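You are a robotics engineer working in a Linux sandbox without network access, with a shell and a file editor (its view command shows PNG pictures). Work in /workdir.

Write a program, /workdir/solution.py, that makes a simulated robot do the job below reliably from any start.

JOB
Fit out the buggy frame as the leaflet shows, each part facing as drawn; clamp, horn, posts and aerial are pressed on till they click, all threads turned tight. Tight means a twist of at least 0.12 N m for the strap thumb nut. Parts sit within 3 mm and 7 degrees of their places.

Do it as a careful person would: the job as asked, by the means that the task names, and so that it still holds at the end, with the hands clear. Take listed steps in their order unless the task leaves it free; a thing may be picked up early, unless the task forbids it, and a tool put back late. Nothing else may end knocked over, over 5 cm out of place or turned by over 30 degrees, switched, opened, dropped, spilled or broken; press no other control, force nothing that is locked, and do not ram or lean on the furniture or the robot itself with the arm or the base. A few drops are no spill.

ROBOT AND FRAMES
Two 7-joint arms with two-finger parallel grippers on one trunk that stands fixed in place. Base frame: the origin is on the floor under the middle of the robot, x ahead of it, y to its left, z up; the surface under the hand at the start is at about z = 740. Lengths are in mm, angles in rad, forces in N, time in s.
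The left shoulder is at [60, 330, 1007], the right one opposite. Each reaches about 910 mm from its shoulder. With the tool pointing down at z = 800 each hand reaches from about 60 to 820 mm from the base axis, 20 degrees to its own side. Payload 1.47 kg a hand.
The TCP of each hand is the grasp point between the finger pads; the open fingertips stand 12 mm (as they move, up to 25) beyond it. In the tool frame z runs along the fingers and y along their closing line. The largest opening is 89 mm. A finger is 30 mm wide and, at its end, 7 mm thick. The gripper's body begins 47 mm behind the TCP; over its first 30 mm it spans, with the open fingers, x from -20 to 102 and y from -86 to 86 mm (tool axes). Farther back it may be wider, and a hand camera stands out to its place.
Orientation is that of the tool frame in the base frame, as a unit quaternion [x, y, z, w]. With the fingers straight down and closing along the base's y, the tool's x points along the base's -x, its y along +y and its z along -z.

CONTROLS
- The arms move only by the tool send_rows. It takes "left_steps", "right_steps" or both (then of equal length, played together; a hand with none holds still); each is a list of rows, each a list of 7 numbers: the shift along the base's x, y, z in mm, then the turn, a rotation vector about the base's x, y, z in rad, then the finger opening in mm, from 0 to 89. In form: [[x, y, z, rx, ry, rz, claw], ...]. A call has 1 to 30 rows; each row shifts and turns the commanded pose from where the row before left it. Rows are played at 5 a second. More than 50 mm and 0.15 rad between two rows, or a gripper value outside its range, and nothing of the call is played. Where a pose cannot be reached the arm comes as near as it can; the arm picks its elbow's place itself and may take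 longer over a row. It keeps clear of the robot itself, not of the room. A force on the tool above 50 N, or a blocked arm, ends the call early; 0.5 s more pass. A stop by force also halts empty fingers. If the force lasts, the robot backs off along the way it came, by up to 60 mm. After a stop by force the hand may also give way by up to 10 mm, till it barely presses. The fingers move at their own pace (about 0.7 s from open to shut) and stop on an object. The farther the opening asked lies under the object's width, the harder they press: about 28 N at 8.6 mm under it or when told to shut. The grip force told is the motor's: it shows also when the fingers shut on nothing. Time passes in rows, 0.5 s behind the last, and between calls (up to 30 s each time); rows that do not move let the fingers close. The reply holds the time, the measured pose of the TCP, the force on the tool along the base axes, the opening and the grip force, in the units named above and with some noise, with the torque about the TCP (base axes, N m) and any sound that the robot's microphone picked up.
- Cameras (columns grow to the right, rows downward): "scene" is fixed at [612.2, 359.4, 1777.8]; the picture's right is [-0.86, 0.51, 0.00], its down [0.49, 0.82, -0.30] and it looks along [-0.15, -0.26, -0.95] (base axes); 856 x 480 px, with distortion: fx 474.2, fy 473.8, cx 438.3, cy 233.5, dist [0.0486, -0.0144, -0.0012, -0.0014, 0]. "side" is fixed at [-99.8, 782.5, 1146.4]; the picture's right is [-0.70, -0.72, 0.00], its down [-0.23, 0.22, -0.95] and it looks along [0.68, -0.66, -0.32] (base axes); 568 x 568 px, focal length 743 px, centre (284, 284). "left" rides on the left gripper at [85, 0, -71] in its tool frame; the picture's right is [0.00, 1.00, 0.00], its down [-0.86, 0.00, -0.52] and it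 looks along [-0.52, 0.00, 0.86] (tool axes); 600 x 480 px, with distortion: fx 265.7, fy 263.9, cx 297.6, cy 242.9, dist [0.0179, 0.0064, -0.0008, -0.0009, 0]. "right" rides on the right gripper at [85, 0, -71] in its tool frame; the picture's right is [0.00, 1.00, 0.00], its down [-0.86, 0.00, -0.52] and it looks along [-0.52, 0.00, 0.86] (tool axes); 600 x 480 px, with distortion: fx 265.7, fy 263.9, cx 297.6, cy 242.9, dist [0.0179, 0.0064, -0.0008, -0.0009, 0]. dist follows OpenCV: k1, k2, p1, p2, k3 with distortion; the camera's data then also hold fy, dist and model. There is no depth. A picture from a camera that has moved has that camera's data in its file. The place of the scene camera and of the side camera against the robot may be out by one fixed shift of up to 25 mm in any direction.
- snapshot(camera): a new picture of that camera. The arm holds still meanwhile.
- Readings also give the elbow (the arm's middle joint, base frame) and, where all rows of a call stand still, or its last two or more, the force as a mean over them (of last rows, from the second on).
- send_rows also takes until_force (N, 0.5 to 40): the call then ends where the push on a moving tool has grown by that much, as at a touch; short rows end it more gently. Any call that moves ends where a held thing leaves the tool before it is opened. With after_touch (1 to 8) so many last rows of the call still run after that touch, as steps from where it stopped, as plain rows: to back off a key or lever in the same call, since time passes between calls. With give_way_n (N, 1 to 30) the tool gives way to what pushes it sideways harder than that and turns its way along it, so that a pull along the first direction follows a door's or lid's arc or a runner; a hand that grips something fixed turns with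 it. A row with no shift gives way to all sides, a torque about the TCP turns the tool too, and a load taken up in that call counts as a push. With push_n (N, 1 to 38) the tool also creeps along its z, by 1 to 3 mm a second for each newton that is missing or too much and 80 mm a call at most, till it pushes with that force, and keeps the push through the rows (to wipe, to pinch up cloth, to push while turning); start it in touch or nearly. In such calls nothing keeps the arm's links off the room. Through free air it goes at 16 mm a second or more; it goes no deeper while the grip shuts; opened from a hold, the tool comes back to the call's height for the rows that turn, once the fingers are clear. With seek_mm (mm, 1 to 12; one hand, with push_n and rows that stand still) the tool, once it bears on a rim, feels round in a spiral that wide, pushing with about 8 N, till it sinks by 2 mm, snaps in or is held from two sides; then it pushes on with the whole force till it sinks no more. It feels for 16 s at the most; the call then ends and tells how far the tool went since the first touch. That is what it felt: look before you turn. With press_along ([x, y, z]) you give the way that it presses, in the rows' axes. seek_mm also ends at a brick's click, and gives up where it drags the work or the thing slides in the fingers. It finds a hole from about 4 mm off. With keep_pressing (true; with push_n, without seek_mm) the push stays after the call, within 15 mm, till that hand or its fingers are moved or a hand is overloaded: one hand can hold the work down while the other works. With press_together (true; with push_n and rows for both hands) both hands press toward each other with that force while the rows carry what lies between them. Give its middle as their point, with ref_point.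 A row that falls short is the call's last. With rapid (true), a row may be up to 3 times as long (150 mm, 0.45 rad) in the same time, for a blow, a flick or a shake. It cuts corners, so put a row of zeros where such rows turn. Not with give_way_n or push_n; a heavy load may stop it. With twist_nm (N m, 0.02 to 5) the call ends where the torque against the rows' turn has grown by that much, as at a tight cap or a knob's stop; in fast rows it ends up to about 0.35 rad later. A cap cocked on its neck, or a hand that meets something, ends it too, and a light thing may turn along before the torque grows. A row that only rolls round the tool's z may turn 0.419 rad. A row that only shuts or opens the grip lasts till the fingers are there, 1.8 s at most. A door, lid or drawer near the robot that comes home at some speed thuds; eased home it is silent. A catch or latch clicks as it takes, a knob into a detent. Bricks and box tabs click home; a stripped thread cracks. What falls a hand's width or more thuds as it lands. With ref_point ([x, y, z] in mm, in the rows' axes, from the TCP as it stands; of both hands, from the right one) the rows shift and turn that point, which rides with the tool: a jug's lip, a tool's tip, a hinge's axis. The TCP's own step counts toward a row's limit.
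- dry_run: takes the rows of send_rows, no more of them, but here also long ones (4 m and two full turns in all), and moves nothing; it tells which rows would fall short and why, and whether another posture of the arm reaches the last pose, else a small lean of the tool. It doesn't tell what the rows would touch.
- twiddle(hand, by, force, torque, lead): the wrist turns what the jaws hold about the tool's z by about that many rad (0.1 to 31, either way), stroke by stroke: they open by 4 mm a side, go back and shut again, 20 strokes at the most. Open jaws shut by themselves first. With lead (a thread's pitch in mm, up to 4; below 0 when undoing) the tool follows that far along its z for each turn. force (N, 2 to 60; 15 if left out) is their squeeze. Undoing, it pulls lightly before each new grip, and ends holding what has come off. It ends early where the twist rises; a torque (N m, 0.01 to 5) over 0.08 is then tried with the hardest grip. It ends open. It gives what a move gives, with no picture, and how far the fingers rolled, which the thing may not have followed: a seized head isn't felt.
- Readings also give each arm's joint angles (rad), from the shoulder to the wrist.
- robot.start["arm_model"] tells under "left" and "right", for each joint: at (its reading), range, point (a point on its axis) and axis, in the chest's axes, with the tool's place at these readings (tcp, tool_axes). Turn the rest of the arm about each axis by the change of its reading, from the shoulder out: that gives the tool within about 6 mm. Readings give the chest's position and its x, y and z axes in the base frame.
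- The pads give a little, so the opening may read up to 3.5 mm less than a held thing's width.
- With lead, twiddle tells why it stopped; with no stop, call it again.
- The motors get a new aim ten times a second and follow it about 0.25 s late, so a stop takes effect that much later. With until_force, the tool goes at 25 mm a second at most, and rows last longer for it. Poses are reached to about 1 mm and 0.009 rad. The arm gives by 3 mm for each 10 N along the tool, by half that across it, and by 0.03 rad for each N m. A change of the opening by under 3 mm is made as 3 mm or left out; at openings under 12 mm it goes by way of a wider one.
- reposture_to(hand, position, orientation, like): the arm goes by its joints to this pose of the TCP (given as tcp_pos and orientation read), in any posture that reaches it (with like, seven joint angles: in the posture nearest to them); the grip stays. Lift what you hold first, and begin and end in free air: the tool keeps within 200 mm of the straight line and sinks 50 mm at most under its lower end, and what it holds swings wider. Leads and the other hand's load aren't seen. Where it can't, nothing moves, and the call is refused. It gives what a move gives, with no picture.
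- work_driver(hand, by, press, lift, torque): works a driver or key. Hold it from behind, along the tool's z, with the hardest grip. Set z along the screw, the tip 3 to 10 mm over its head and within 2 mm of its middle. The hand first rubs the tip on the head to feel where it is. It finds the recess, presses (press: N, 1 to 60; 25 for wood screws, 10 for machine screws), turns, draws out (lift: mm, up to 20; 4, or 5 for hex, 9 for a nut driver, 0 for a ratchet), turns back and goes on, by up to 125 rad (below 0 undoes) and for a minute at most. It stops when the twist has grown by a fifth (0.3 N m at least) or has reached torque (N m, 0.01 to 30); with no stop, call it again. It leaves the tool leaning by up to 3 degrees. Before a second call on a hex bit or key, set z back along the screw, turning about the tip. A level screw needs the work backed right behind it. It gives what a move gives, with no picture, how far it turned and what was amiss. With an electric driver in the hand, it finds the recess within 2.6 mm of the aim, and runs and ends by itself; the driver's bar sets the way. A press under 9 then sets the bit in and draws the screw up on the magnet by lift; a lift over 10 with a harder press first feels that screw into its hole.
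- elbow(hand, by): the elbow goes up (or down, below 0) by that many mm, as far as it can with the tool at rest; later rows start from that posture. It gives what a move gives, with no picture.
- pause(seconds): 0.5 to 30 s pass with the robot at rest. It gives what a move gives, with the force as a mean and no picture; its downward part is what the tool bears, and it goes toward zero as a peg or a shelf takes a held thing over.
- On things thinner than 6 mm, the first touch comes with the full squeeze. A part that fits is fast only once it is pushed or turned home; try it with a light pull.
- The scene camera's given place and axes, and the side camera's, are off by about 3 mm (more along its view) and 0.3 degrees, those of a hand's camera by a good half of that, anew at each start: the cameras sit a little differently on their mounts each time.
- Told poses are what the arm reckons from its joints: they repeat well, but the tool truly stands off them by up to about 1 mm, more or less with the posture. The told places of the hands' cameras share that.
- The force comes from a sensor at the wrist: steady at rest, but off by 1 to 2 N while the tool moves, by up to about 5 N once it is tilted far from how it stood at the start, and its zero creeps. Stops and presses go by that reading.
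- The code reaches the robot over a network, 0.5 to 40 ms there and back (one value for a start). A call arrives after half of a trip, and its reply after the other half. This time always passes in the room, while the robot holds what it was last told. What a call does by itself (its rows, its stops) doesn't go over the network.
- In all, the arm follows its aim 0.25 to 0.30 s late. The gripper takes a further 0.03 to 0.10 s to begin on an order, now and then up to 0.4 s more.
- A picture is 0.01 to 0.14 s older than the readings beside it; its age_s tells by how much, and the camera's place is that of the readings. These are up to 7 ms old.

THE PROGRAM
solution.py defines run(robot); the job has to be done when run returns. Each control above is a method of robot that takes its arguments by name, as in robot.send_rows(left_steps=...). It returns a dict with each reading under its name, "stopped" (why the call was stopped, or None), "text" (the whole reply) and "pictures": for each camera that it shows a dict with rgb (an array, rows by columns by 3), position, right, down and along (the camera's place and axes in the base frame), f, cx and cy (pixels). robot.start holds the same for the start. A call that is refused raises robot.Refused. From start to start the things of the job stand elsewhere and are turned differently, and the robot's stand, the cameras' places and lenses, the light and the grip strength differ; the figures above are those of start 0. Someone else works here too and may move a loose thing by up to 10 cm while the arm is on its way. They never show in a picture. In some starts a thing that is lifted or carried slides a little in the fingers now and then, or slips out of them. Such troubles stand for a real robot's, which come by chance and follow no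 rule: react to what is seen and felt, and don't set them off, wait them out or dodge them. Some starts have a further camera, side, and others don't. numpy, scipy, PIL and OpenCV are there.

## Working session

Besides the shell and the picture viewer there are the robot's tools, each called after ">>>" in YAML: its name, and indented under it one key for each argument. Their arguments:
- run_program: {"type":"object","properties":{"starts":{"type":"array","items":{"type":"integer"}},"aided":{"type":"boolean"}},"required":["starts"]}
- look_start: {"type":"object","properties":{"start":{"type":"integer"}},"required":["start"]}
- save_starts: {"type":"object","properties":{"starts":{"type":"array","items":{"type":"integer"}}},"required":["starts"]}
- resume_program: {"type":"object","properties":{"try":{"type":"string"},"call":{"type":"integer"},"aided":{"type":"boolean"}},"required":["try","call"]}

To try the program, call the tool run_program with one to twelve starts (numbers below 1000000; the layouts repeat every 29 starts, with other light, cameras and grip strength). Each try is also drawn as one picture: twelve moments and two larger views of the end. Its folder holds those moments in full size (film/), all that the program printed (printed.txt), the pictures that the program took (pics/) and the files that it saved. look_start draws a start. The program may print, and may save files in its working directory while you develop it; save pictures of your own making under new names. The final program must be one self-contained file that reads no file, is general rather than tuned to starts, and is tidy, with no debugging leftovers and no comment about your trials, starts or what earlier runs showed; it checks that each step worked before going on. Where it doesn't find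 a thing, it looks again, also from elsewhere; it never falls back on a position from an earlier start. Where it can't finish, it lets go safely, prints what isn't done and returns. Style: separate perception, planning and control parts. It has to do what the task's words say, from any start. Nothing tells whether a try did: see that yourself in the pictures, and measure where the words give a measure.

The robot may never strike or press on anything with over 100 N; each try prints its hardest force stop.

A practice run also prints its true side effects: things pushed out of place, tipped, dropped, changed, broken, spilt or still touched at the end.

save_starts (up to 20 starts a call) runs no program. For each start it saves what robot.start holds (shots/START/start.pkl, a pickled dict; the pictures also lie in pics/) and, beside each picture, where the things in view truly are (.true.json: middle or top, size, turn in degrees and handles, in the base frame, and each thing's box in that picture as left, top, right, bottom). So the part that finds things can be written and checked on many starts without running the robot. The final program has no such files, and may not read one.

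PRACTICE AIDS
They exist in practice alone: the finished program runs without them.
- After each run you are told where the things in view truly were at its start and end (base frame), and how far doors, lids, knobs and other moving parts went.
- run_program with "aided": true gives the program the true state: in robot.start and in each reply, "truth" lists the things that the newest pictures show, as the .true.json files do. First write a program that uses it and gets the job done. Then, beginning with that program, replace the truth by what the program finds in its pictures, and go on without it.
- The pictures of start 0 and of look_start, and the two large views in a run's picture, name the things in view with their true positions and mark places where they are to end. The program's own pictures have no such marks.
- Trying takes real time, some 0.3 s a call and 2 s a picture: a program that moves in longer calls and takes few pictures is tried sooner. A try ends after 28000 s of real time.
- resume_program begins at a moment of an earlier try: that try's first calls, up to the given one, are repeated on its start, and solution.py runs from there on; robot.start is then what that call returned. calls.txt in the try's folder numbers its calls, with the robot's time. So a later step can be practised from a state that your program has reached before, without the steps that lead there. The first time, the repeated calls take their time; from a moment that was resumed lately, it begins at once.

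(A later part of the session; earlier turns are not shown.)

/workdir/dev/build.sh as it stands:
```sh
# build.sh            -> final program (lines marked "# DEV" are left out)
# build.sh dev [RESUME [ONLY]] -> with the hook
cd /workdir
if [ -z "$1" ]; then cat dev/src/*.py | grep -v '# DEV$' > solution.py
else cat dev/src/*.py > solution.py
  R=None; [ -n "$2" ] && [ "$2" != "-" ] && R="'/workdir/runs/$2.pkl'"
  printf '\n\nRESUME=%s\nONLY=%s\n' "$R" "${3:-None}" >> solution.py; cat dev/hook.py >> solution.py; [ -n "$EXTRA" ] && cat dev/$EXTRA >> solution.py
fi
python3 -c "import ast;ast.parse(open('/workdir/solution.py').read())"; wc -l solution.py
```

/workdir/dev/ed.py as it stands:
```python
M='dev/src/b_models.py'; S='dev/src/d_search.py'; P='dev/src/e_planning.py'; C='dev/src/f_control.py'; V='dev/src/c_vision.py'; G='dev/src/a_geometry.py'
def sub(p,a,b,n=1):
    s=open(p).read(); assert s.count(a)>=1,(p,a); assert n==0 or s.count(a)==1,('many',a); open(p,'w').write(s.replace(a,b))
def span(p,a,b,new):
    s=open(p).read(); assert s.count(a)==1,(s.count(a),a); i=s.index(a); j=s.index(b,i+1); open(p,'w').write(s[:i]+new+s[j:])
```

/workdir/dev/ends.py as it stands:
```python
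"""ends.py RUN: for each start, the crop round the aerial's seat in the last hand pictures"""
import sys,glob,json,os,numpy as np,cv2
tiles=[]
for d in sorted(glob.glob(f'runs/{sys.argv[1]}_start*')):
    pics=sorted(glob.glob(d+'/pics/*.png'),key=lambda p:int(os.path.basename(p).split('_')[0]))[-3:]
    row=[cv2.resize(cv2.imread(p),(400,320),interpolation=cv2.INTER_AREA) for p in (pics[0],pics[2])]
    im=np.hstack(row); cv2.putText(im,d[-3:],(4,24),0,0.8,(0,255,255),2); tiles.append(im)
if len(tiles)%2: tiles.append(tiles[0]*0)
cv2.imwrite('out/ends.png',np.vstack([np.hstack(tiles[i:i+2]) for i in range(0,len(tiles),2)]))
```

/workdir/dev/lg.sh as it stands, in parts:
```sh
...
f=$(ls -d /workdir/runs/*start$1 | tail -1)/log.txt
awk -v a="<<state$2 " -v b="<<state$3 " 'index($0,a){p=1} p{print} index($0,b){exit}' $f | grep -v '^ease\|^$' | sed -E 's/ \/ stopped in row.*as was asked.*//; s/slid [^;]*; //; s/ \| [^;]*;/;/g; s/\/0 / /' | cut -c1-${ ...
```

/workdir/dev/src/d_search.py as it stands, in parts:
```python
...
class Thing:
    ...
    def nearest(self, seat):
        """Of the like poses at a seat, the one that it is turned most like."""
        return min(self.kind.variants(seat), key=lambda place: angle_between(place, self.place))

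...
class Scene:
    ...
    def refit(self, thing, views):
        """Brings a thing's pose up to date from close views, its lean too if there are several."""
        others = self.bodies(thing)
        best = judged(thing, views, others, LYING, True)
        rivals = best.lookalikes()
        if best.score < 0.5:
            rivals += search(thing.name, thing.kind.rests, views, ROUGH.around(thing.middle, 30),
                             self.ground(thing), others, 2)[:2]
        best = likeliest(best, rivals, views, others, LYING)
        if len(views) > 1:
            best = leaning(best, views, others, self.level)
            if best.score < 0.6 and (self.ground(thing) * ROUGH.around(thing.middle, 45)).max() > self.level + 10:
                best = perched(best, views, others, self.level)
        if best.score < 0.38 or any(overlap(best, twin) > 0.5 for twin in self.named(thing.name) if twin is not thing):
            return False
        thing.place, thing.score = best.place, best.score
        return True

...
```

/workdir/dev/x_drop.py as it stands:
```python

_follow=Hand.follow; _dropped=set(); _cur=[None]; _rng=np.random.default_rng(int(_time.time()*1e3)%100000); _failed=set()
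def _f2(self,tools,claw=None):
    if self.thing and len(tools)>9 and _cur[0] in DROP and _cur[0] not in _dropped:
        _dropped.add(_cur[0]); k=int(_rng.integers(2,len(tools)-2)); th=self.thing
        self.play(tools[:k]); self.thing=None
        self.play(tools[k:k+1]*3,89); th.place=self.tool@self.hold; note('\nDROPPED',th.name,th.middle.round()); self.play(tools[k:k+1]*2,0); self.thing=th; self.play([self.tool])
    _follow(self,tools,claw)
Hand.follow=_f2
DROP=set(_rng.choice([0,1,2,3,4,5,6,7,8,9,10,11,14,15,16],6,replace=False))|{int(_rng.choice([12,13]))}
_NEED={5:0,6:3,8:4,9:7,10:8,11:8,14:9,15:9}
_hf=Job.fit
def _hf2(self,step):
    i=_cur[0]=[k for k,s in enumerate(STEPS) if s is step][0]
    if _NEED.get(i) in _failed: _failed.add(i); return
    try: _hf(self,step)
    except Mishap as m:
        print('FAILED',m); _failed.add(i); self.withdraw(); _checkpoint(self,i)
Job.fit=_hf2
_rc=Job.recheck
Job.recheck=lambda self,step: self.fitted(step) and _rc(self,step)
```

>>> resume_program:
  try: "055_start226"
  call: 1336
  aided: true

```text
start 226: the program ran to its end; ended at 2418 s after 220 calls; force stops 0; side effects: bg motor on the floor; picture: runs/058_start226/film.png
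truly, at the start (base frame, mm): buggy motor middle [489.0, 420.0, 758.0], turned -23.0 degrees; speed controller middle [794.0, 336.0, 751.0], turned 50.0 degrees; receiver middle [380.0, 392.0, 749.0], turned -179.0 degrees; steering servo middle [365.0, -222.0, 762.0], turned 18.0 degrees; drive pack middle [402.0, 132.0, 751.0], turned -89.0 degrees; pack strap middle [444.0, -65.0, 749.0], turned -87.0 degrees; front buffer middle [479.0, 261.0, 749.0], turned 107.0 degrees; buffer brace middle [342.0, 195.0, 748.0], turned 171.0 degrees; short red damper stay middle [650.0, -203.0, 767.0], turned -90.0 degrees; tall blue damper stay middle [650.0, -259.0, 774.0], turned -90.0 degrees; motor clamp middle [567.0, 339.0, 748.0], turned 103.0 degrees; strap thumb nut middle [350.0, -13.0, 746.0], turned -108.0 degrees; body post middle [538.0, -201.0, 778.0], turned -90.0 degrees; strap thumb nut middle [401.0, -168.0, 746.0], turned -111.0 degrees; body post middle [538.0, -261.0, 778.0], turned -90.0 degrees; servo horn middle [784.0, -263.0, 746.0], turned -143.0 degrees
truly, at the end (base frame, mm): buggy motor middle [382.0, 548.0, 18.0], turned -74.0 degrees; speed controller middle [616.0, 71.0, 755.0], turned -91.0 degrees; receiver middle [616.0, 29.0, 753.0], turned -90.0 degrees; steering servo middle [616.0, -14.0, 766.0], turned -90.0 degrees; drive pack middle [543.0, 60.0, 755.0], turned 90.0 degrees; pack strap middle [542.0, 60.0, 776.0], turned -90.0 degrees; front buffer middle [579.0, -129.0, 753.0], turned -90.0 degrees; buffer brace middle [579.0, -127.0, 770.0], turned 90.0 degrees; short red damper stay middle [650.0, -203.0, 767.0], turned -90.0 degrees; tall blue damper stay middle [581.0, 190.0, 796.0], turned -90.0 degrees; motor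 clamp middle [567.0, 339.0, 748.0], turned 103.0 degrees; strap thumb nut middle [543.0, 138.0, 779.0], turned 103.0 degrees; body post middle [538.0, -201.0, 778.0], turned -90.0 degrees; strap thumb nut middle [542.0, -18.0, 779.0], turned -2.0 degrees; body post middle [538.0, -261.0, 778.0], turned -90.0 degrees; servo horn middle [607.0, -24.0, 791.0], turned -89.0 degrees
tall stay: the tall stay slipped
All parts are fitted.
```

```bash
cd /workdir && grep -a "drag\|^== \|^rests\|^!!\|rests\|seated" runs/058_start226/log.txt | sed -E 's/.*(rests|seated)/\1/' | cut -c1-120 | head -40
```

```text
== tall stay: right w28.6 last False square False cost 6.1 t=2068.6 [15, 15] grip 5.3 False
rests 0.69 [ 0.  0. -1.] TRUE [ 0.  -0.6  0.1] tilt 180/180 yaw 30.0/-176
== tall stay: left w84.0 last False square True cost 52.6 t=2131.4 [0, 67] grip 84.0 False
!! tall stay: the tall stay slipped (call 1368)
== tall stay: left w52.0 last False square True cost 39.1 t=2172.3 [2, 0] grip 52.0 False
rests 0.78 [-1.  0. -0.] TRUE [ 0.2 -0.1 -0.1] tilt 90/90 yaw 4.0/-0
== tall stay: right w84.0 last False square True cost 32.8 t=2222.4 [0, 90] grip 84.0 False
rests 0.78 [-1.  0.  0.] TRUE [-1.  -1.  -0.4] tilt 90/90 yaw -2.0/179
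== tall stay: right w84.0 last False square True cost 29.3 t=2288.2 [0, 90] grip 84.0 False
rests 0.86 [-1.  0.  0.] TRUE [-0.6  0.4 -0.3] tilt 90/90 yaw -176.0/180
== tall stay: left w84.0 last False square True cost 28.6 t=2342.7 [0, 90] grip 84.0 False
== tall stay: left w5.0 last True square True cost 0.3 t=2390.2 [0, 0] grip 4.8 False
seated 0.87 1.1 0.0 0.0 | -0.0 -0.0 -0.2; TRUE [-1.3 -0.6  0.4] tilt 0/0 yaw -90.0/-91
seated 0.92 -1.3 -0.1 0.0 | 0.0 -0.0 -0.2; TRUE [ 0.8 -0.6  0.2] tilt 0/0 yaw -90.0/-91
!! All parts are fitted. (call 1537)
```

```bash
cd /workdir; python3 dev/ends.py 055 && python3 -c "
import cv2; im=cv2.imread('out/ends.png'); cv2.imwrite('out/ends.png',cv2.resize(im,None,fx=0.8,fy=0.8,interpolation=cv2.INTER_AREA))"; awk '/DROPPED controller/{p=1} p{print} /<<state2/{exit}' runs/055_start229/log.txt | grep -av '^$' | sed -E 's/ \| [^;]*;/;/g' | cut -c1-130 | sed -n 3,14p; awk '/DROPPED aerial/{p=1} p{print}' runs/055_start232/log.txt | grep -a '^== \|studied' | sed -E 's/ \| [^;]*;/;/g' | cut -c1-130 | head -20
```

```text
still 0.0 #31 hunted controller [478. 198. 751.] 0.65
#32 #33 studied True 0.58 TRUE [-40.5  -6.   60.5] tilt 1/180 yaw -112.0/-92
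#34 lying 0.60 -0.4 1.4 0.0; TRUE [-40.9  -4.6  60.5] tilt 1/180 yaw -112.0/130
#35 lying 0.60 0.3 0.0 -0.0; TRUE [-40.6  -4.6  60.5] tilt 1/180 yaw -112.0/-63
#36 lying 0.61 -0.1 0.1 0.0; TRUE [-40.8  -4.5  60.5] tilt 1/180 yaw -112.0/109
#37 lying 0.61 -0.1 0.1 -0.0; TRUE [-40.8  -4.4  60.5] tilt 1/180 yaw -112.0/-70
!! controller: no grip on the controller holds good (call 159)
#38 hunted controller [479. 198. 751.] 0.71
#39 #40 studied True 0.69 TRUE [-40.7  -6.   60.6] tilt 1/180 yaw -112.0/-82
#41 lying 0.61 0.3 -1.7 0.0; TRUE [-41.   -4.4  60.6] tilt 1/180 yaw -112.0/-103
== controller: left w32.0 last False square True cost 33.9 t=353.5 [60, 30] grip 32.0 False
weight 0.6 #42 held 0.57 -1.6 -0.4 -0.0; TRUE [-0.5 -0.1  1.3] tilt 180/179 yaw -78.0/107
#244 #245 studied False 0.54 
#247 #248 studied True 0.64 
#252 #253 studied False 0.63 
#256 #257 studied False 0.57 
#259 #260 studied True 0.78 
#261 #262 studied 0.82 -0.1 0.6 -0.0; 
== aerial: right w34.0 last False square False cost 9.5 t=1809.7 [15, 28] grip 3.1 False
== aerial: left w3.0 last False square True cost 24.2 t=1856.8 [7, 7] grip 3.1 False
== aerial: left w3.0 last False square True cost 17.2 t=1889.7 [53, 40] missed by [15.8  0.  12.5]
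#275 #276 studied True 0.91 
== aerial: left w3.0 last False square True cost 20.2 t=1912.6 [53, 40] missed by [16.8 -0.6 12.3]
#278 #279 studied True 0.9 
== aerial: left w3.0 last False square True cost 23.2 t=1936.9 [53, 40] missed by [15.4 -1.1 12.4]
#282 #283 studied True 0.9 
== aerial: left w3.0 last False square True cost 26.2 t=1964.7 [53, 40] missed by [16.8  0.1 12.6]
#286 #287 studied True 0.9 
== aerial: left w3.0 last False square True cost 29.2 t=1996.7 [53, 40] missed by [10.3 -0.3  8.5]
#290 #291 studied True 0.89 
== aerial: left w3.0 last False square True cost 24.4 t=2034.0 [7, 7] grip 3.1 False
== aerial: left w3.0 last False square True cost 16.8 t=2077.9 [53, 40] grip 3.1 True
```

View /workdir/out/ends.png

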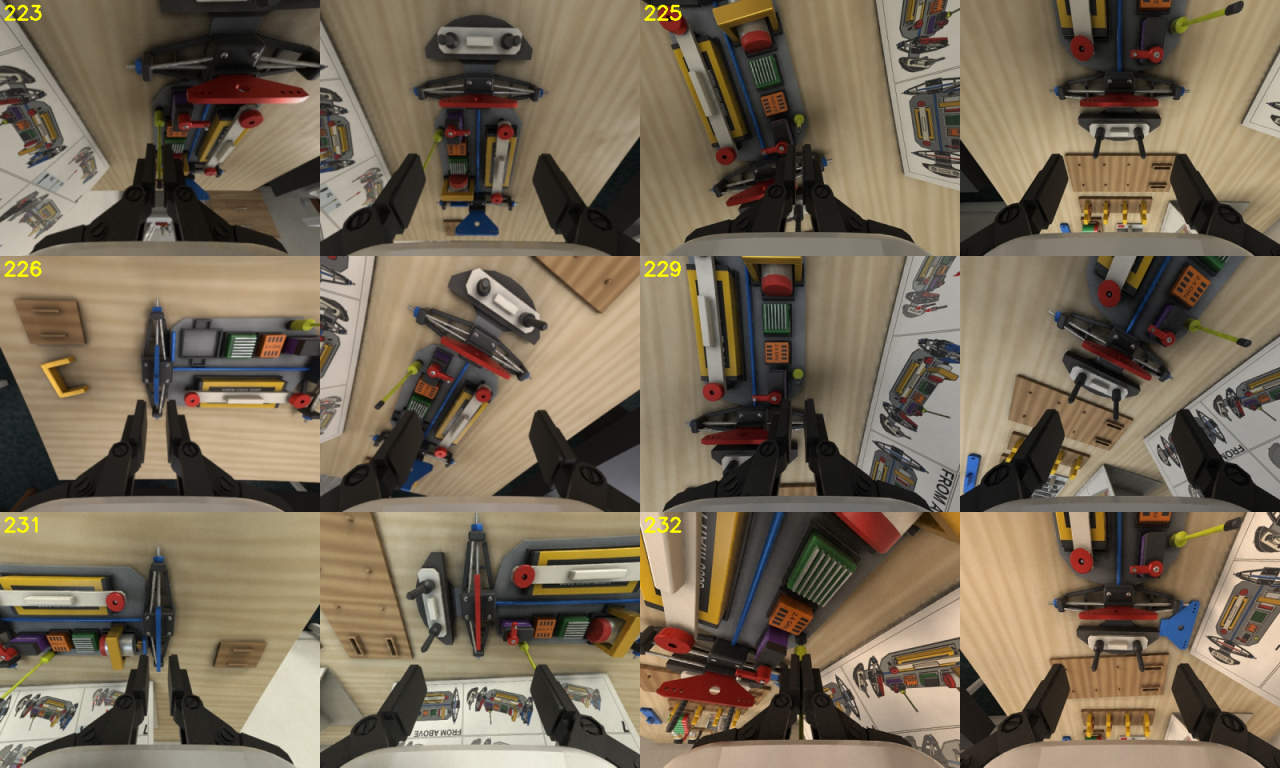

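```bash
cd /workdir && python3 - <<'E'
import sys; sys.path.insert(0,'dev')
from ed import *
sub(S,'        thing.place, thing.score = best.place, best.score\n','        thing.place, thing.score = thing.nearest(best.place), best.score\n')
E
cat > dev/sum.sh <<'E'
# sum.sh RUN: mishaps of each start, short
for d in /workdir/runs/$1_start*; do echo "=== ${d##*start}"; grep -a '^!!\|^DROPPED\|passed its limit' $d/log.txt | sed -E 's/.*passed its limit at ([0-9]+).*/FORCE \1/; s/ \(call [0-9]+\)//; s/^!! //; s/[a-z ]+: the //; s/ +/ /g' | grep -av 'moved in the\|slipped' | cut -c1-60 | uniq -c | sed -E 's/^ +1 //; s/^ +//' | tr '\n' '|'; echo; done
E
EXTRA=x_drop.py bash dev/build.sh dev -
```

```text
2675 solution.py
```

>>> run_program:
  starts: [224,227,228,230,211,217]
  aided: true

```text
start 224: the program ran to its end; ended at 2029 s after 1211 calls; force stops 0; side effects: none; picture: runs/059_start224/film.png
truly, at the start (base frame, mm): buggy motor middle [746.0, 202.0, 758.0], turned -9.0 degrees; speed controller middle [458.0, 185.0, 751.0], turned -126.0 degrees; receiver middle [451.0, 253.0, 749.0], turned -47.0 degrees; steering servo middle [427.0, -269.0, 762.0], turned -161.0 degrees; drive pack middle [453.0, 46.0, 751.0], turned 178.0 degrees; pack strap middle [488.0, -97.0, 749.0], turned -90.0 degrees; front buffer middle [509.0, 317.0, 749.0], turned 95.0 degrees; buffer brace middle [420.0, -123.0, 748.0], turned -26.0 degrees; short red damper stay middle [684.0, -272.0, 767.0], turned -90.0 degrees; tall blue damper stay middle [684.0, -328.0, 774.0], turned -90.0 degrees; motor clamp middle [629.0, 351.0, 748.0], turned 96.0 degrees; strap thumb nut middle [446.0, -19.0, 746.0], turned 157.0 degrees; body post middle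 [572.0, -269.0, 778.0], turned -90.0 degrees; strap thumb nut middle [813.0, -290.0, 746.0], turned 154.0 degrees; body post middle [572.0, -329.0, 778.0], turned -90.0 degrees; servo horn middle [610.0, -240.0, 749.0], turned 90.0 degrees
truly, at the end (base frame, mm): buggy motor middle [666.0, 77.0, 762.0], turned -90.0 degrees; speed controller middle [664.0, 16.0, 755.0], turned -89.0 degrees; receiver middle [664.0, -26.0, 753.0], turned -89.0 degrees; steering servo middle [664.0, -69.0, 766.0], turned -89.0 degrees; drive pack middle [590.0, 4.0, 755.0], turned -89.0 degrees; pack strap middle [590.0, 4.0, 776.0], turned 91.0 degrees; front buffer middle [630.0, -184.0, 753.0], turned -90.0 degrees; buffer brace middle [630.0, -182.0, 770.0], turned -90.0 degrees; short red damper stay middle [630.0, -124.0, 789.0], turned 91.0 degrees; tall blue damper stay middle [626.0, 134.0, 796.0], turned -89.0 degrees; motor clamp middle [665.0, 70.0, 767.0], turned 91.0 degrees; strap thumb nut middle [591.0, -75.0, 779.0], turned -76.0 degrees; body post middle [602.0, -182.0, 797.0], turned 126.0 degrees; strap thumb nut middle [589.0, 81.0, 779.0], turned 61.0 degrees; body post middle [658.0, -182.0, 797.0], turned 0.0 degrees; servo horn middle [656.0, -79.0, 791.0], turned -90.0 degrees
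receiver: the receiver slipped
motor: the motor is not home
horn: the horn slipped
horn: the horn slipped
horn: the fingers missed the horn
All parts are fitted.

start 227: the program ran to its end; ended at 1985 s after 1210 calls; force stops 0; side effects: none; picture: runs/059_start227/film.png
truly, at the start (base frame, mm): buggy motor middle [837.0, 334.0, 758.0], turned -134.0 degrees; speed controller middle [637.0, 335.0, 751.0], turned 48.0 degrees; receiver middle [537.0, 298.0, 749.0], turned 125.0 degrees; steering servo middle [461.0, -314.0, 762.0], turned 108.0 degrees; drive pack middle [497.0, 110.0, 751.0], turned -106.0 degrees; pack strap middle [558.0, -80.0, 749.0], turned -91.0 degrees; front buffer middle [628.0, 204.0, 749.0], turned -89.0 degrees; buffer brace middle [487.0, -99.0, 748.0], turned 126.0 degrees; short red damper stay middle [748.0, -243.0, 767.0], turned -76.0 degrees; tall blue damper stay middle [762.0, -297.0, 774.0], turned -76.0 degrees; motor clamp middle [454.0, 320.0, 748.0], turned -79.0 degrees; strap thumb nut middle [479.0, -171.0, 746.0], turned 150.0 degrees; body post middle [639.0, -268.0, 778.0], turned -76.0 degrees; strap thumb nut middle [880.0, -225.0, 746.0], turned -177.0 degrees; body post middle [654.0, -326.0, 778.0], turned -76.0 degrees; servo horn middle [529.0, -265.0, 746.0], turned -44.0 degrees
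truly, at the end (base frame, mm): buggy motor middle [724.0, 75.0, 762.0], turned -86.0 degrees; speed controller middle [727.0, 14.0, 755.0], turned 94.0 degrees; receiver middle [729.0, -27.0, 753.0], turned -86.0 degrees; steering servo middle [732.0, -70.0, 766.0], turned -86.0 degrees; drive pack middle [654.0, -2.0, 755.0], turned -86.0 degrees; pack strap middle [654.0, -2.0, 776.0], turned -86.0 degrees; front buffer middle [704.0, -188.0, 753.0], turned -85.0 degrees; buffer brace middle [704.0, -185.0, 770.0], turned 94.0 degrees; short red damper stay middle [700.0, -127.0, 789.0], turned 94.0 degrees; tall blue damper stay middle [683.0, 130.0, 796.0], turned 94.0 degrees; motor clamp middle [725.0, 69.0, 767.0], turned -86.0 degrees; strap thumb nut middle [659.0, -80.0, 779.0], turned -110.0 degrees; body post middle [732.0, -183.0, 797.0], turned 75.0 degrees; strap thumb nut middle [648.0, 76.0, 779.0], turned 24.0 degrees; body post middle [676.0, -187.0, 797.0], turned 54.0 degrees; servo horn middle [724.0, -81.0, 791.0], turned -85.0 degrees
receiver: the receiver slipped
controller: the controller slipped
horn: the horn slipped
strap: the strap slipped
tall stay: the tall stay slipped
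All parts are fitted.

start 228: the program ran to its end; ended at 2651 s after 1466 calls; force stops 0; side effects: none; picture: runs/059_start228/film.png
truly, at the start (base frame, mm): buggy motor middle [452.0, 221.0, 758.0], turned -175.0 degrees; speed controller middle [339.0, 148.0, 751.0], turned 112.0 degrees; receiver middle [485.0, 279.0, 749.0], turned -46.0 degrees; steering servo middle [257.0, -160.0, 762.0], turned -175.0 degrees; drive pack middle [280.0, 32.0, 751.0], turned 106.0 degrees; pack strap middle [320.0, -167.0, 749.0], turned -81.0 degrees; front buffer middle [442.0, 159.0, 749.0], turned -91.0 degrees; buffer brace middle [319.0, -439.0, 748.0], turned 36.0 degrees; short red damper stay middle [550.0, -293.0, 767.0], turned -91.0 degrees; tall blue damper stay middle [549.0, -349.0, 774.0], turned -91.0 degrees; motor clamp middle [408.0, 302.0, 748.0], turned -153.0 degrees; strap thumb nut middle [303.0, -342.0, 746.0], turned -167.0 degrees; body post middle [438.0, -290.0, 778.0], turned -91.0 degrees; strap thumb nut middle [265.0, -296.0, 746.0], turned -83.0 degrees; body post middle [437.0, -350.0, 778.0], turned -91.0 degrees; servo horn middle [633.0, -260.0, 746.0], turned 38.0 degrees
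truly, at the end (base frame, mm): buggy motor middle [515.0, 31.0, 762.0], turned -85.0 degrees; speed controller middle [516.0, -29.0, 755.0], turned -86.0 degrees; receiver middle [519.0, -71.0, 753.0], turned 94.0 degrees; steering servo middle [521.0, -114.0, 766.0], turned -87.0 degrees; drive pack middle [443.0, -46.0, 755.0], turned 93.0 degrees; pack strap middle [443.0, -46.0, 776.0], turned -87.0 degrees; front buffer middle [492.0, -232.0, 753.0], turned -87.0 degrees; buffer brace middle [492.0, -229.0, 770.0], turned -86.0 degrees; short red damper stay middle [489.0, -171.0, 789.0], turned -86.0 degrees; tall blue damper stay middle [473.0, 87.0, 796.0], turned -87.0 degrees; motor clamp middle [515.0, 25.0, 767.0], turned 93.0 degrees; strap thumb nut middle [439.0, 32.0, 779.0], turned 96.0 degrees; body post middle [464.0, -231.0, 797.0], turned 94.0 degrees; strap thumb nut middle [448.0, -123.0, 780.0], turned 134.0 degrees; body post middle [520.0, -227.0, 797.0], turned 153.0 degrees; servo horn middle [530.0, -144.0, 750.0], turned -69.0 degrees
receiver: the receiver slipped
receiver: the receiver moved in the fingers
motor: the motor slipped
horn: the horn slipped
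horn: there is no way to take the horn to its seat from where it was
All parts are fitted.

start 230: the program ran to its end; ended at 2476 s after 1540 calls; force stops 0; side effects: none; picture: runs/059_start230/film.png
truly, at the start (base frame, mm): buggy motor middle [509.0, 262.0, 758.0], turned -143.0 degrees; speed controller middle [676.0, 202.0, 751.0], turned -21.0 degrees; receiver middle [387.0, 131.0, 749.0], turned -148.0 degrees; steering servo middle [269.0, -390.0, 762.0], turned 33.0 degrees; drive pack middle [294.0, 11.0, 751.0], turned 131.0 degrees; pack strap middle [328.0, -196.0, 749.0], turned -78.0 degrees; front buffer middle [550.0, 112.0, 749.0], turned -91.0 degrees; buffer brace middle [256.0, -271.0, 748.0], turned 178.0 degrees; short red damper stay middle [564.0, -364.0, 767.0], turned -93.0 degrees; tall blue damper stay middle [561.0, -420.0, 774.0], turned -93.0 degrees; motor clamp middle [298.0, 166.0, 748.0], turned -49.0 degrees; strap thumb nut middle [324.0, -453.0, 746.0], turned 141.0 degrees; body post middle [452.0, -356.0, 778.0], turned -93.0 degrees; strap thumb nut middle [641.0, -325.0, 746.0], turned -97.0 degrees; body post middle [449.0, -416.0, 778.0], turned -93.0 degrees; servo horn middle [322.0, -370.0, 746.0], turned -142.0 degrees
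truly, at the end (base frame, mm): buggy motor middle [511.0, -9.0, 762.0], turned -89.0 degrees; speed controller middle [510.0, -70.0, 755.0], turned 91.0 degrees; receiver middle [511.0, -112.0, 753.0], turned 91.0 degrees; steering servo middle [512.0, -155.0, 766.0], turned -88.0 degrees; drive pack middle [436.0, -84.0, 755.0], turned 92.0 degrees; pack strap middle [436.0, -84.0, 776.0], turned -89.0 degrees; front buffer middle [479.0, -271.0, 753.0], turned -88.0 degrees; buffer brace middle [478.0, -268.0, 770.0], turned 92.0 degrees; short red damper stay middle [476.0, -211.0, 789.0], turned -88.0 degrees; tall blue damper stay middle [470.0, 47.0, 796.0], turned -88.0 degrees; motor clamp middle [510.0, -16.0, 767.0], turned 91.0 degrees; strap thumb nut middle [437.0, -162.0, 779.0], turned -136.0 degrees; body post middle [450.0, -269.0, 797.0], turned 97.0 degrees; strap thumb nut middle [434.0, -6.0, 779.0], turned 177.0 degrees; body post middle [506.0, -268.0, 797.0], turned -47.0 degrees; servo horn middle [503.0, -165.0, 791.0], turned -90.0 degrees
servo: the servo moved in the fingers
controller: the fingers missed the controller
motor: the motor is not home
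buffer: the buffer slipped
brace: the brace slipped
All parts are fitted.

start 211: the program ran to its end; ended at 2411 s after 1515 calls; force stops 0; side effects: none; picture: runs/059_start211/film.png
truly, at the start (base frame, mm): buggy motor middle [473.0, 221.0, 758.0], turned 107.0 degrees; speed controller middle [486.0, 131.0, 751.0], turned -100.0 degrees; receiver middle [822.0, 99.0, 749.0], turned -178.0 degrees; steering servo middle [464.0, -425.0, 762.0], turned 164.0 degrees; drive pack middle [433.0, -20.0, 751.0], turned -21.0 degrees; pack strap middle [384.0, -376.0, 749.0], turned -92.0 degrees; front buffer middle [586.0, 141.0, 749.0], turned -84.0 degrees; buffer brace middle [422.0, -250.0, 748.0], turned 92.0 degrees; short red damper stay middle [709.0, -335.0, 767.0], turned -89.0 degrees; tall blue damper stay middle [710.0, -391.0, 774.0], turned -89.0 degrees; motor clamp middle [608.0, 222.0, 748.0], turned 162.0 degrees; strap thumb nut middle [472.0, -328.0, 746.0], turned -171.0 degrees; body post middle [597.0, -335.0, 778.0], turned -89.0 degrees; strap thumb nut middle [396.0, -186.0, 746.0], turned 0.0 degrees; body post middle [598.0, -395.0, 778.0], turned -89.0 degrees; servo horn middle [412.0, -91.0, 746.0], turned 94.0 degrees
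truly, at the end (base frame, mm): buggy motor middle [667.0, -20.0, 762.0], turned -90.0 degrees; speed controller middle [664.0, -80.0, 755.0], turned -90.0 degrees; receiver middle [664.0, -122.0, 753.0], turned -91.0 degrees; steering servo middle [664.0, -165.0, 766.0], turned -90.0 degrees; drive pack middle [590.0, -92.0, 755.0], turned -90.0 degrees; pack strap middle [590.0, -91.0, 776.0], turned -91.0 degrees; front buffer middle [627.0, -280.0, 753.0], turned -90.0 degrees; buffer brace middle [627.0, -278.0, 770.0], turned 90.0 degrees; short red damper stay middle [627.0, -220.0, 789.0], turned -90.0 degrees; tall blue damper stay middle [707.0, -184.0, 748.0], turned 21.0 degrees; motor clamp middle [666.0, -26.0, 767.0], turned 90.0 degrees; strap thumb nut middle [589.0, -170.0, 779.0], turned -171.0 degrees; body post middle [654.0, -278.0, 797.0], turned -29.0 degrees; strap thumb nut middle [591.0, -14.0, 779.0], turned -169.0 degrees; body post middle [598.0, -278.0, 797.0], turned 137.0 degrees; servo horn middle [655.0, -175.0, 791.0], turned -90.0 degrees
servo: the servo slipped
motor: the motor is not home
pack: the pack slipped
pack: the pack moved in the fingers
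horn: the horn slipped
All parts are fitted.

start 217: the program ran to its end; ended at 1603 s after 896 calls; force stops 0; side effects: none; picture: runs/059_start217/film.png
truly, at the start (base frame, mm): buggy motor middle [370.0, 343.0, 758.0], turned 178.0 degrees; speed controller middle [354.0, 289.0, 751.0], turned -6.0 degrees; receiver middle [242.0, 59.0, 749.0], turned -63.0 degrees; steering servo middle [318.0, -202.0, 762.0], turned 16.0 degrees; drive pack middle [287.0, 204.0, 751.0], turned 21.0 degrees; pack strap middle [243.0, -165.0, 749.0], turned -96.0 degrees; front buffer middle [439.0, 209.0, 749.0], turned -97.0 degrees; buffer brace middle [296.0, -18.0, 748.0], turned -78.0 degrees; short red damper stay middle [551.0, -250.0, 767.0], turned -91.0 degrees; tall blue damper stay middle [550.0, -306.0, 774.0], turned -91.0 degrees; motor clamp middle [320.0, 87.0, 748.0], turned -70.0 degrees; strap thumb nut middle [272.0, -307.0, 746.0], turned -9.0 degrees; body post middle [439.0, -247.0, 778.0], turned -91.0 degrees; strap thumb nut middle [303.0, -359.0, 746.0], turned 59.0 degrees; body post middle [438.0, -307.0, 778.0], turned -91.0 degrees; servo horn middle [711.0, -239.0, 746.0], turned -132.0 degrees
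truly, at the end (base frame, mm): buggy motor middle [520.0, 75.0, 762.0], turned -91.0 degrees; speed controller middle [513.0, 14.0, 755.0], turned 89.0 degrees; receiver middle [512.0, -28.0, 753.0], turned -91.0 degrees; steering servo middle [511.0, -71.0, 766.0], turned -91.0 degrees; drive pack middle [439.0, 4.0, 755.0], turned -91.0 degrees; pack strap middle [439.0, 3.0, 776.0], turned -91.0 degrees; front buffer middle [473.0, -185.0, 753.0], turned -91.0 degrees; buffer brace middle [473.0, -183.0, 770.0], turned 89.0 degrees; short red damper stay middle [474.0, -125.0, 789.0], turned -92.0 degrees; tall blue damper stay middle [480.0, 133.0, 796.0], turned -91.0 degrees; motor clamp middle [516.0, 68.0, 767.0], turned -91.0 degrees; strap thumb nut middle [441.0, 82.0, 779.0], turned 128.0 degrees; body post middle [501.0, -183.0, 797.0], turned -46.0 degrees; strap thumb nut middle [437.0, -74.0, 779.0], turned -59.0 degrees; body post middle [445.0, -182.0, 797.0], turned 11.0 degrees; servo horn middle [502.0, -81.0, 791.0], turned -91.0 degrees
controller: the controller slipped
motor: the motor is not home
horn: the horn slipped
horn: there is no way to take the horn to its seat from where it was
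horn: there is no way to take the horn to its seat from where it was
All parts are fitted.
```

```bash
cd /workdir; bash dev/sum.sh 059
```

```text
=== 211
DROPPED servo [ 623. -222. 822.]|motor is not home|DROPPED pack [556. -79. 812.]|DROPPED buffer [602. -14. 843.]|DROPPED nut [523. -75. 803.]|DROPPED tall stay [ 675. -196. 845.]|4 tall stay: there is no way to take the tall stay to its seat|fingers missed the tall stay|12 tall stay: there is no way to take the tall stay to its seat|FAILED the tall stay could not be fitted|DROPPED aerial [ 681. -304. 904.]|aerial does not click|All parts are fitted.|
=== 217
DROPPED controller [429. 165. 812.]|motor is not home|DROPPED horn [ 420. -109. 829.]|3 horn: there is no way to take the horn to its seat from wher|horn is not home|DROPPED nut [ 344. -206. 800.]|DROPPED post [ 441. -221. 828.]|All parts are fitted.|
=== 224
DROPPED receiver [613. 44. 809.]|motor is not home|DROPPED horn [ 502. -112. 836.]|2 fingers missed the horn|horn is not home|DROPPED strap [588. 2. 820.]|DROPPED brace [ 588. -169. 807.]|DROPPED tall stay [ 659. -136. 844.]|DROPPED post [ 598. -201. 828.]|fingers missed the post|All parts are fitted.|
=== 227
DROPPED receiver [695. 22. 811.]|DROPPED controller [683. 137. 814.]|DROPPED horn [467. -75. 802.]|DROPPED strap [632. -5. 844.]|DROPPED tall stay [ 657. -109. 989.]|3 tall stay: there is no way to take the tall stay to its seat|5 right hand fell short|DROPPED aerial [759. -54. 913.]|All parts are fitted.|
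=== 228
DROPPED receiver [498. 122. 809.]|DROPPED motor [502. 83. 820.]|DROPPED horn [ 494. -150. 823.]|2 horn: there is no way to take the horn to its seat from wher|fingers missed the horn|horn: there is no way to take the horn to its seat from wher|horn is not where it was|left hand fell short|horn: there is no way to take the horn to its seat from wher|4 horn is not found|horn: there is no way to take the horn to its seat from wher|5 horn is not found|FAILED the horn could not be fitted|DROPPED clamp [390. 253. 865.]|DROPPED buffer [473. -75. 818.]|post is no longer square in the fingers|DROPPED aerial [ 531. -222. 907.]|All parts are fitted.|
=== 230
fingers missed the controller|motor is not home|DROPPED buffer [525. -32. 845.]|DROPPED brace [ 354. -273. 800.]|DROPPED nut [ 579. -278. 842.]|DROPPED post [ 473. -325. 827.]|DROPPED post [ 395. -240. 810.]|DROPPED aerial [ 530. -184. 910.]|fingers missed the aerial|aerial does not click|tall stay leans|2 tall stay is not where it was|tall stay: there is no way to take the tall stay to its seat|All parts are fitted.|
```

```bash
cd /workdir; ls; ls dev; wc -l dev/src/*
```

```text
dev
out
pics
runs
shots
solution.py
start0
__pycache__
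ba.py
both.sh
build.sh
dims.py
ed.py
ends.py
ex.py
exp1.py
f_control_old.txt
final_v1.py
final_v2.py
final_v3.py
geo.py
hook.py
joint.py
last_dev_build.py
leaf.py
lg.sh
lib.py
m.py
mont.py
offl.py
ortho.py
par.py
show.py
src
src_before_v2
src_before_v3
src_before_v4
strip.py
sum.sh
t1.py
t2.py
t227.py
t227b.py
t227c.py
t3.py
t_199.py
t_211.py
t_217.py
t_217b.py
t_217c.py
t_217d.py
t_all.py
t_conf.py
t_drift.py
t_finger.py
t_flip.py
t_flip2.py
t_frame.py
t_hand.py
t_held.py
t_horn.py
t_hull.py
t_leaf.py
t_look.py
t_map.py
t_motor.py
t_ortho.py
t_over.py
t_pack.py
t_plan.py
t_refit.py
t_rests.py
t_rests2.py
t_round.py
t_slides.py
t_state.py
t_stay.py
t_stay2.py
t_stock.py
t_tip.py
t_tip2.py
t_why.py
x_drop.py
x_dry.py
x_late.py
x_late2.py
x_live.py
x_press.py
x_short.py
x_slip.py
x_undo.py
   217 dev/src/a_geometry.py
   286 dev/src/b_models.py
   274 dev/src/c_vision.py
   507 dev/src/d_search.py
   527 dev/src/e_planning.py
   749 dev/src/f_control.py
  2560 total
```

```bash
cd /workdir; wc -c dev/src/*; cat dev/build.sh; ls runs | tail -30; bash dev/sum.sh 059 | head -80
```

```text
  9238 dev/src/a_geometry.py
 15788 dev/src/b_models.py
 14459 dev/src/c_vision.py
 26804 dev/src/d_search.py
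 29801 dev/src/e_planning.py
 37423 dev/src/f_control.py
133513 total
# build.sh            -> final program (lines marked "# DEV" are left out)
# build.sh dev [RESUME [ONLY]] -> with the hook
cd /workdir
if [ -z "$1" ]; then cat dev/src/*.py | grep -v '# DEV$' > solution.py
else cat dev/src/*.py > solution.py
  R=None; [ -n "$2" ] && [ "$2" != "-" ] && R="'/workdir/runs/$2.pkl'"
  printf '\n\nRESUME=%s\nONLY=%s\n' "$R" "${3:-None}" >> solution.py; cat dev/hook.py >> solution.py; [ -n "$EXTRA" ] && cat dev/$EXTRA >> solution.py
fi
python3 -c "import ast;ast.parse(open('/workdir/solution.py').read())"; wc -l solution.py
049_start211
050_start211
051_start211
052_start211
053_start223
053_start224
053_start225
053_start226
053_start227
053_start228
053_start229
053_start230
053_start231
053_start232
054_start227
055_start223
055_start225
055_start226
055_start229
055_start231
055_start232
056_start232
057_start226
058_start226
059_start211
059_start217
059_start224
059_start227
059_start228
059_start230
=== 211
DROPPED servo [ 623. -222. 822.]|motor is not home|DROPPED pack [556. -79. 812.]|DROPPED buffer [602. -14. 843.]|DROPPED nut [523. -75. 803.]|DROPPED tall stay [ 675. -196. 845.]|4 tall stay: there is no way to take the tall stay to its seat|fingers missed the tall stay|12 tall stay: there is no way to take the tall stay to its seat|FAILED the tall stay could not be fitted|DROPPED aerial [ 681. -304. 904.]|aerial does not click|All parts are fitted.|
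=== 217
DROPPED controller [429. 165. 812.]|motor is not home|DROPPED horn [ 420. -109. 829.]|3 horn: there is no way to take the horn to its seat from wher|horn is not home|DROPPED nut [ 344. -206. 800.]|DROPPED post [ 441. -221. 828.]|All parts are fitted.|
=== 224
DROPPED receiver [613. 44. 809.]|motor is not home|DROPPED horn [ 502. -112. 836.]|2 fingers missed the horn|horn is not home|DROPPED strap [588. 2. 820.]|DROPPED brace [ 588. -169. 807.]|DROPPED tall stay [ 659. -136. 844.]|DROPPED post [ 598. -201. 828.]|fingers missed the post|All parts are fitted.|
=== 227
DROPPED receiver [695. 22. 811.]|DROPPED controller [683. 137. 814.]|DROPPED horn [467. -75. 802.]|DROPPED strap [632. -5. 844.]|DROPPED tall stay [ 657. -109. 989.]|3 tall stay: there is no way to take the tall stay to its seat|5 right hand fell short|DROPPED aerial [759. -54. 913.]|All parts are fitted.|
=== 228
DROPPED receiver [498. 122. 809.]|DROPPED motor [502. 83. 820.]|DROPPED horn [ 494. -150. 823.]|2 horn: there is no way to take the horn to its seat from wher|fingers missed the horn|horn: there is no way to take the horn to its seat from wher|horn is not where it was|left hand fell short|horn: there is no way to take the horn to its seat from wher|4 horn is not found|horn: there is no way to take the horn to its seat from wher|5 horn is not found|FAILED the horn could not be fitted|DROPPED clamp [390. 253. 865.]|DROPPED buffer [473. -75. 818.]|post is no longer square in the fingers|DROPPED aerial [ 531. -222. 907.]|All parts are fitted.|
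=== 230
fingers missed the controller|motor is not home|DROPPED buffer [525. -32. 845.]|DROPPED brace [ 354. -273. 800.]|DROPPED nut [ 579. -278. 842.]|DROPPED post [ 473. -325. 827.]|DROPPED post [ 395. -240. 810.]|DROPPED aerial [ 530. -184. 910.]|fingers missed the aerial|aerial does not click|tall stay leans|2 tall stay is not where it was|tall stay: there is no way to take the tall stay to its seat|All parts are fitted.|
```

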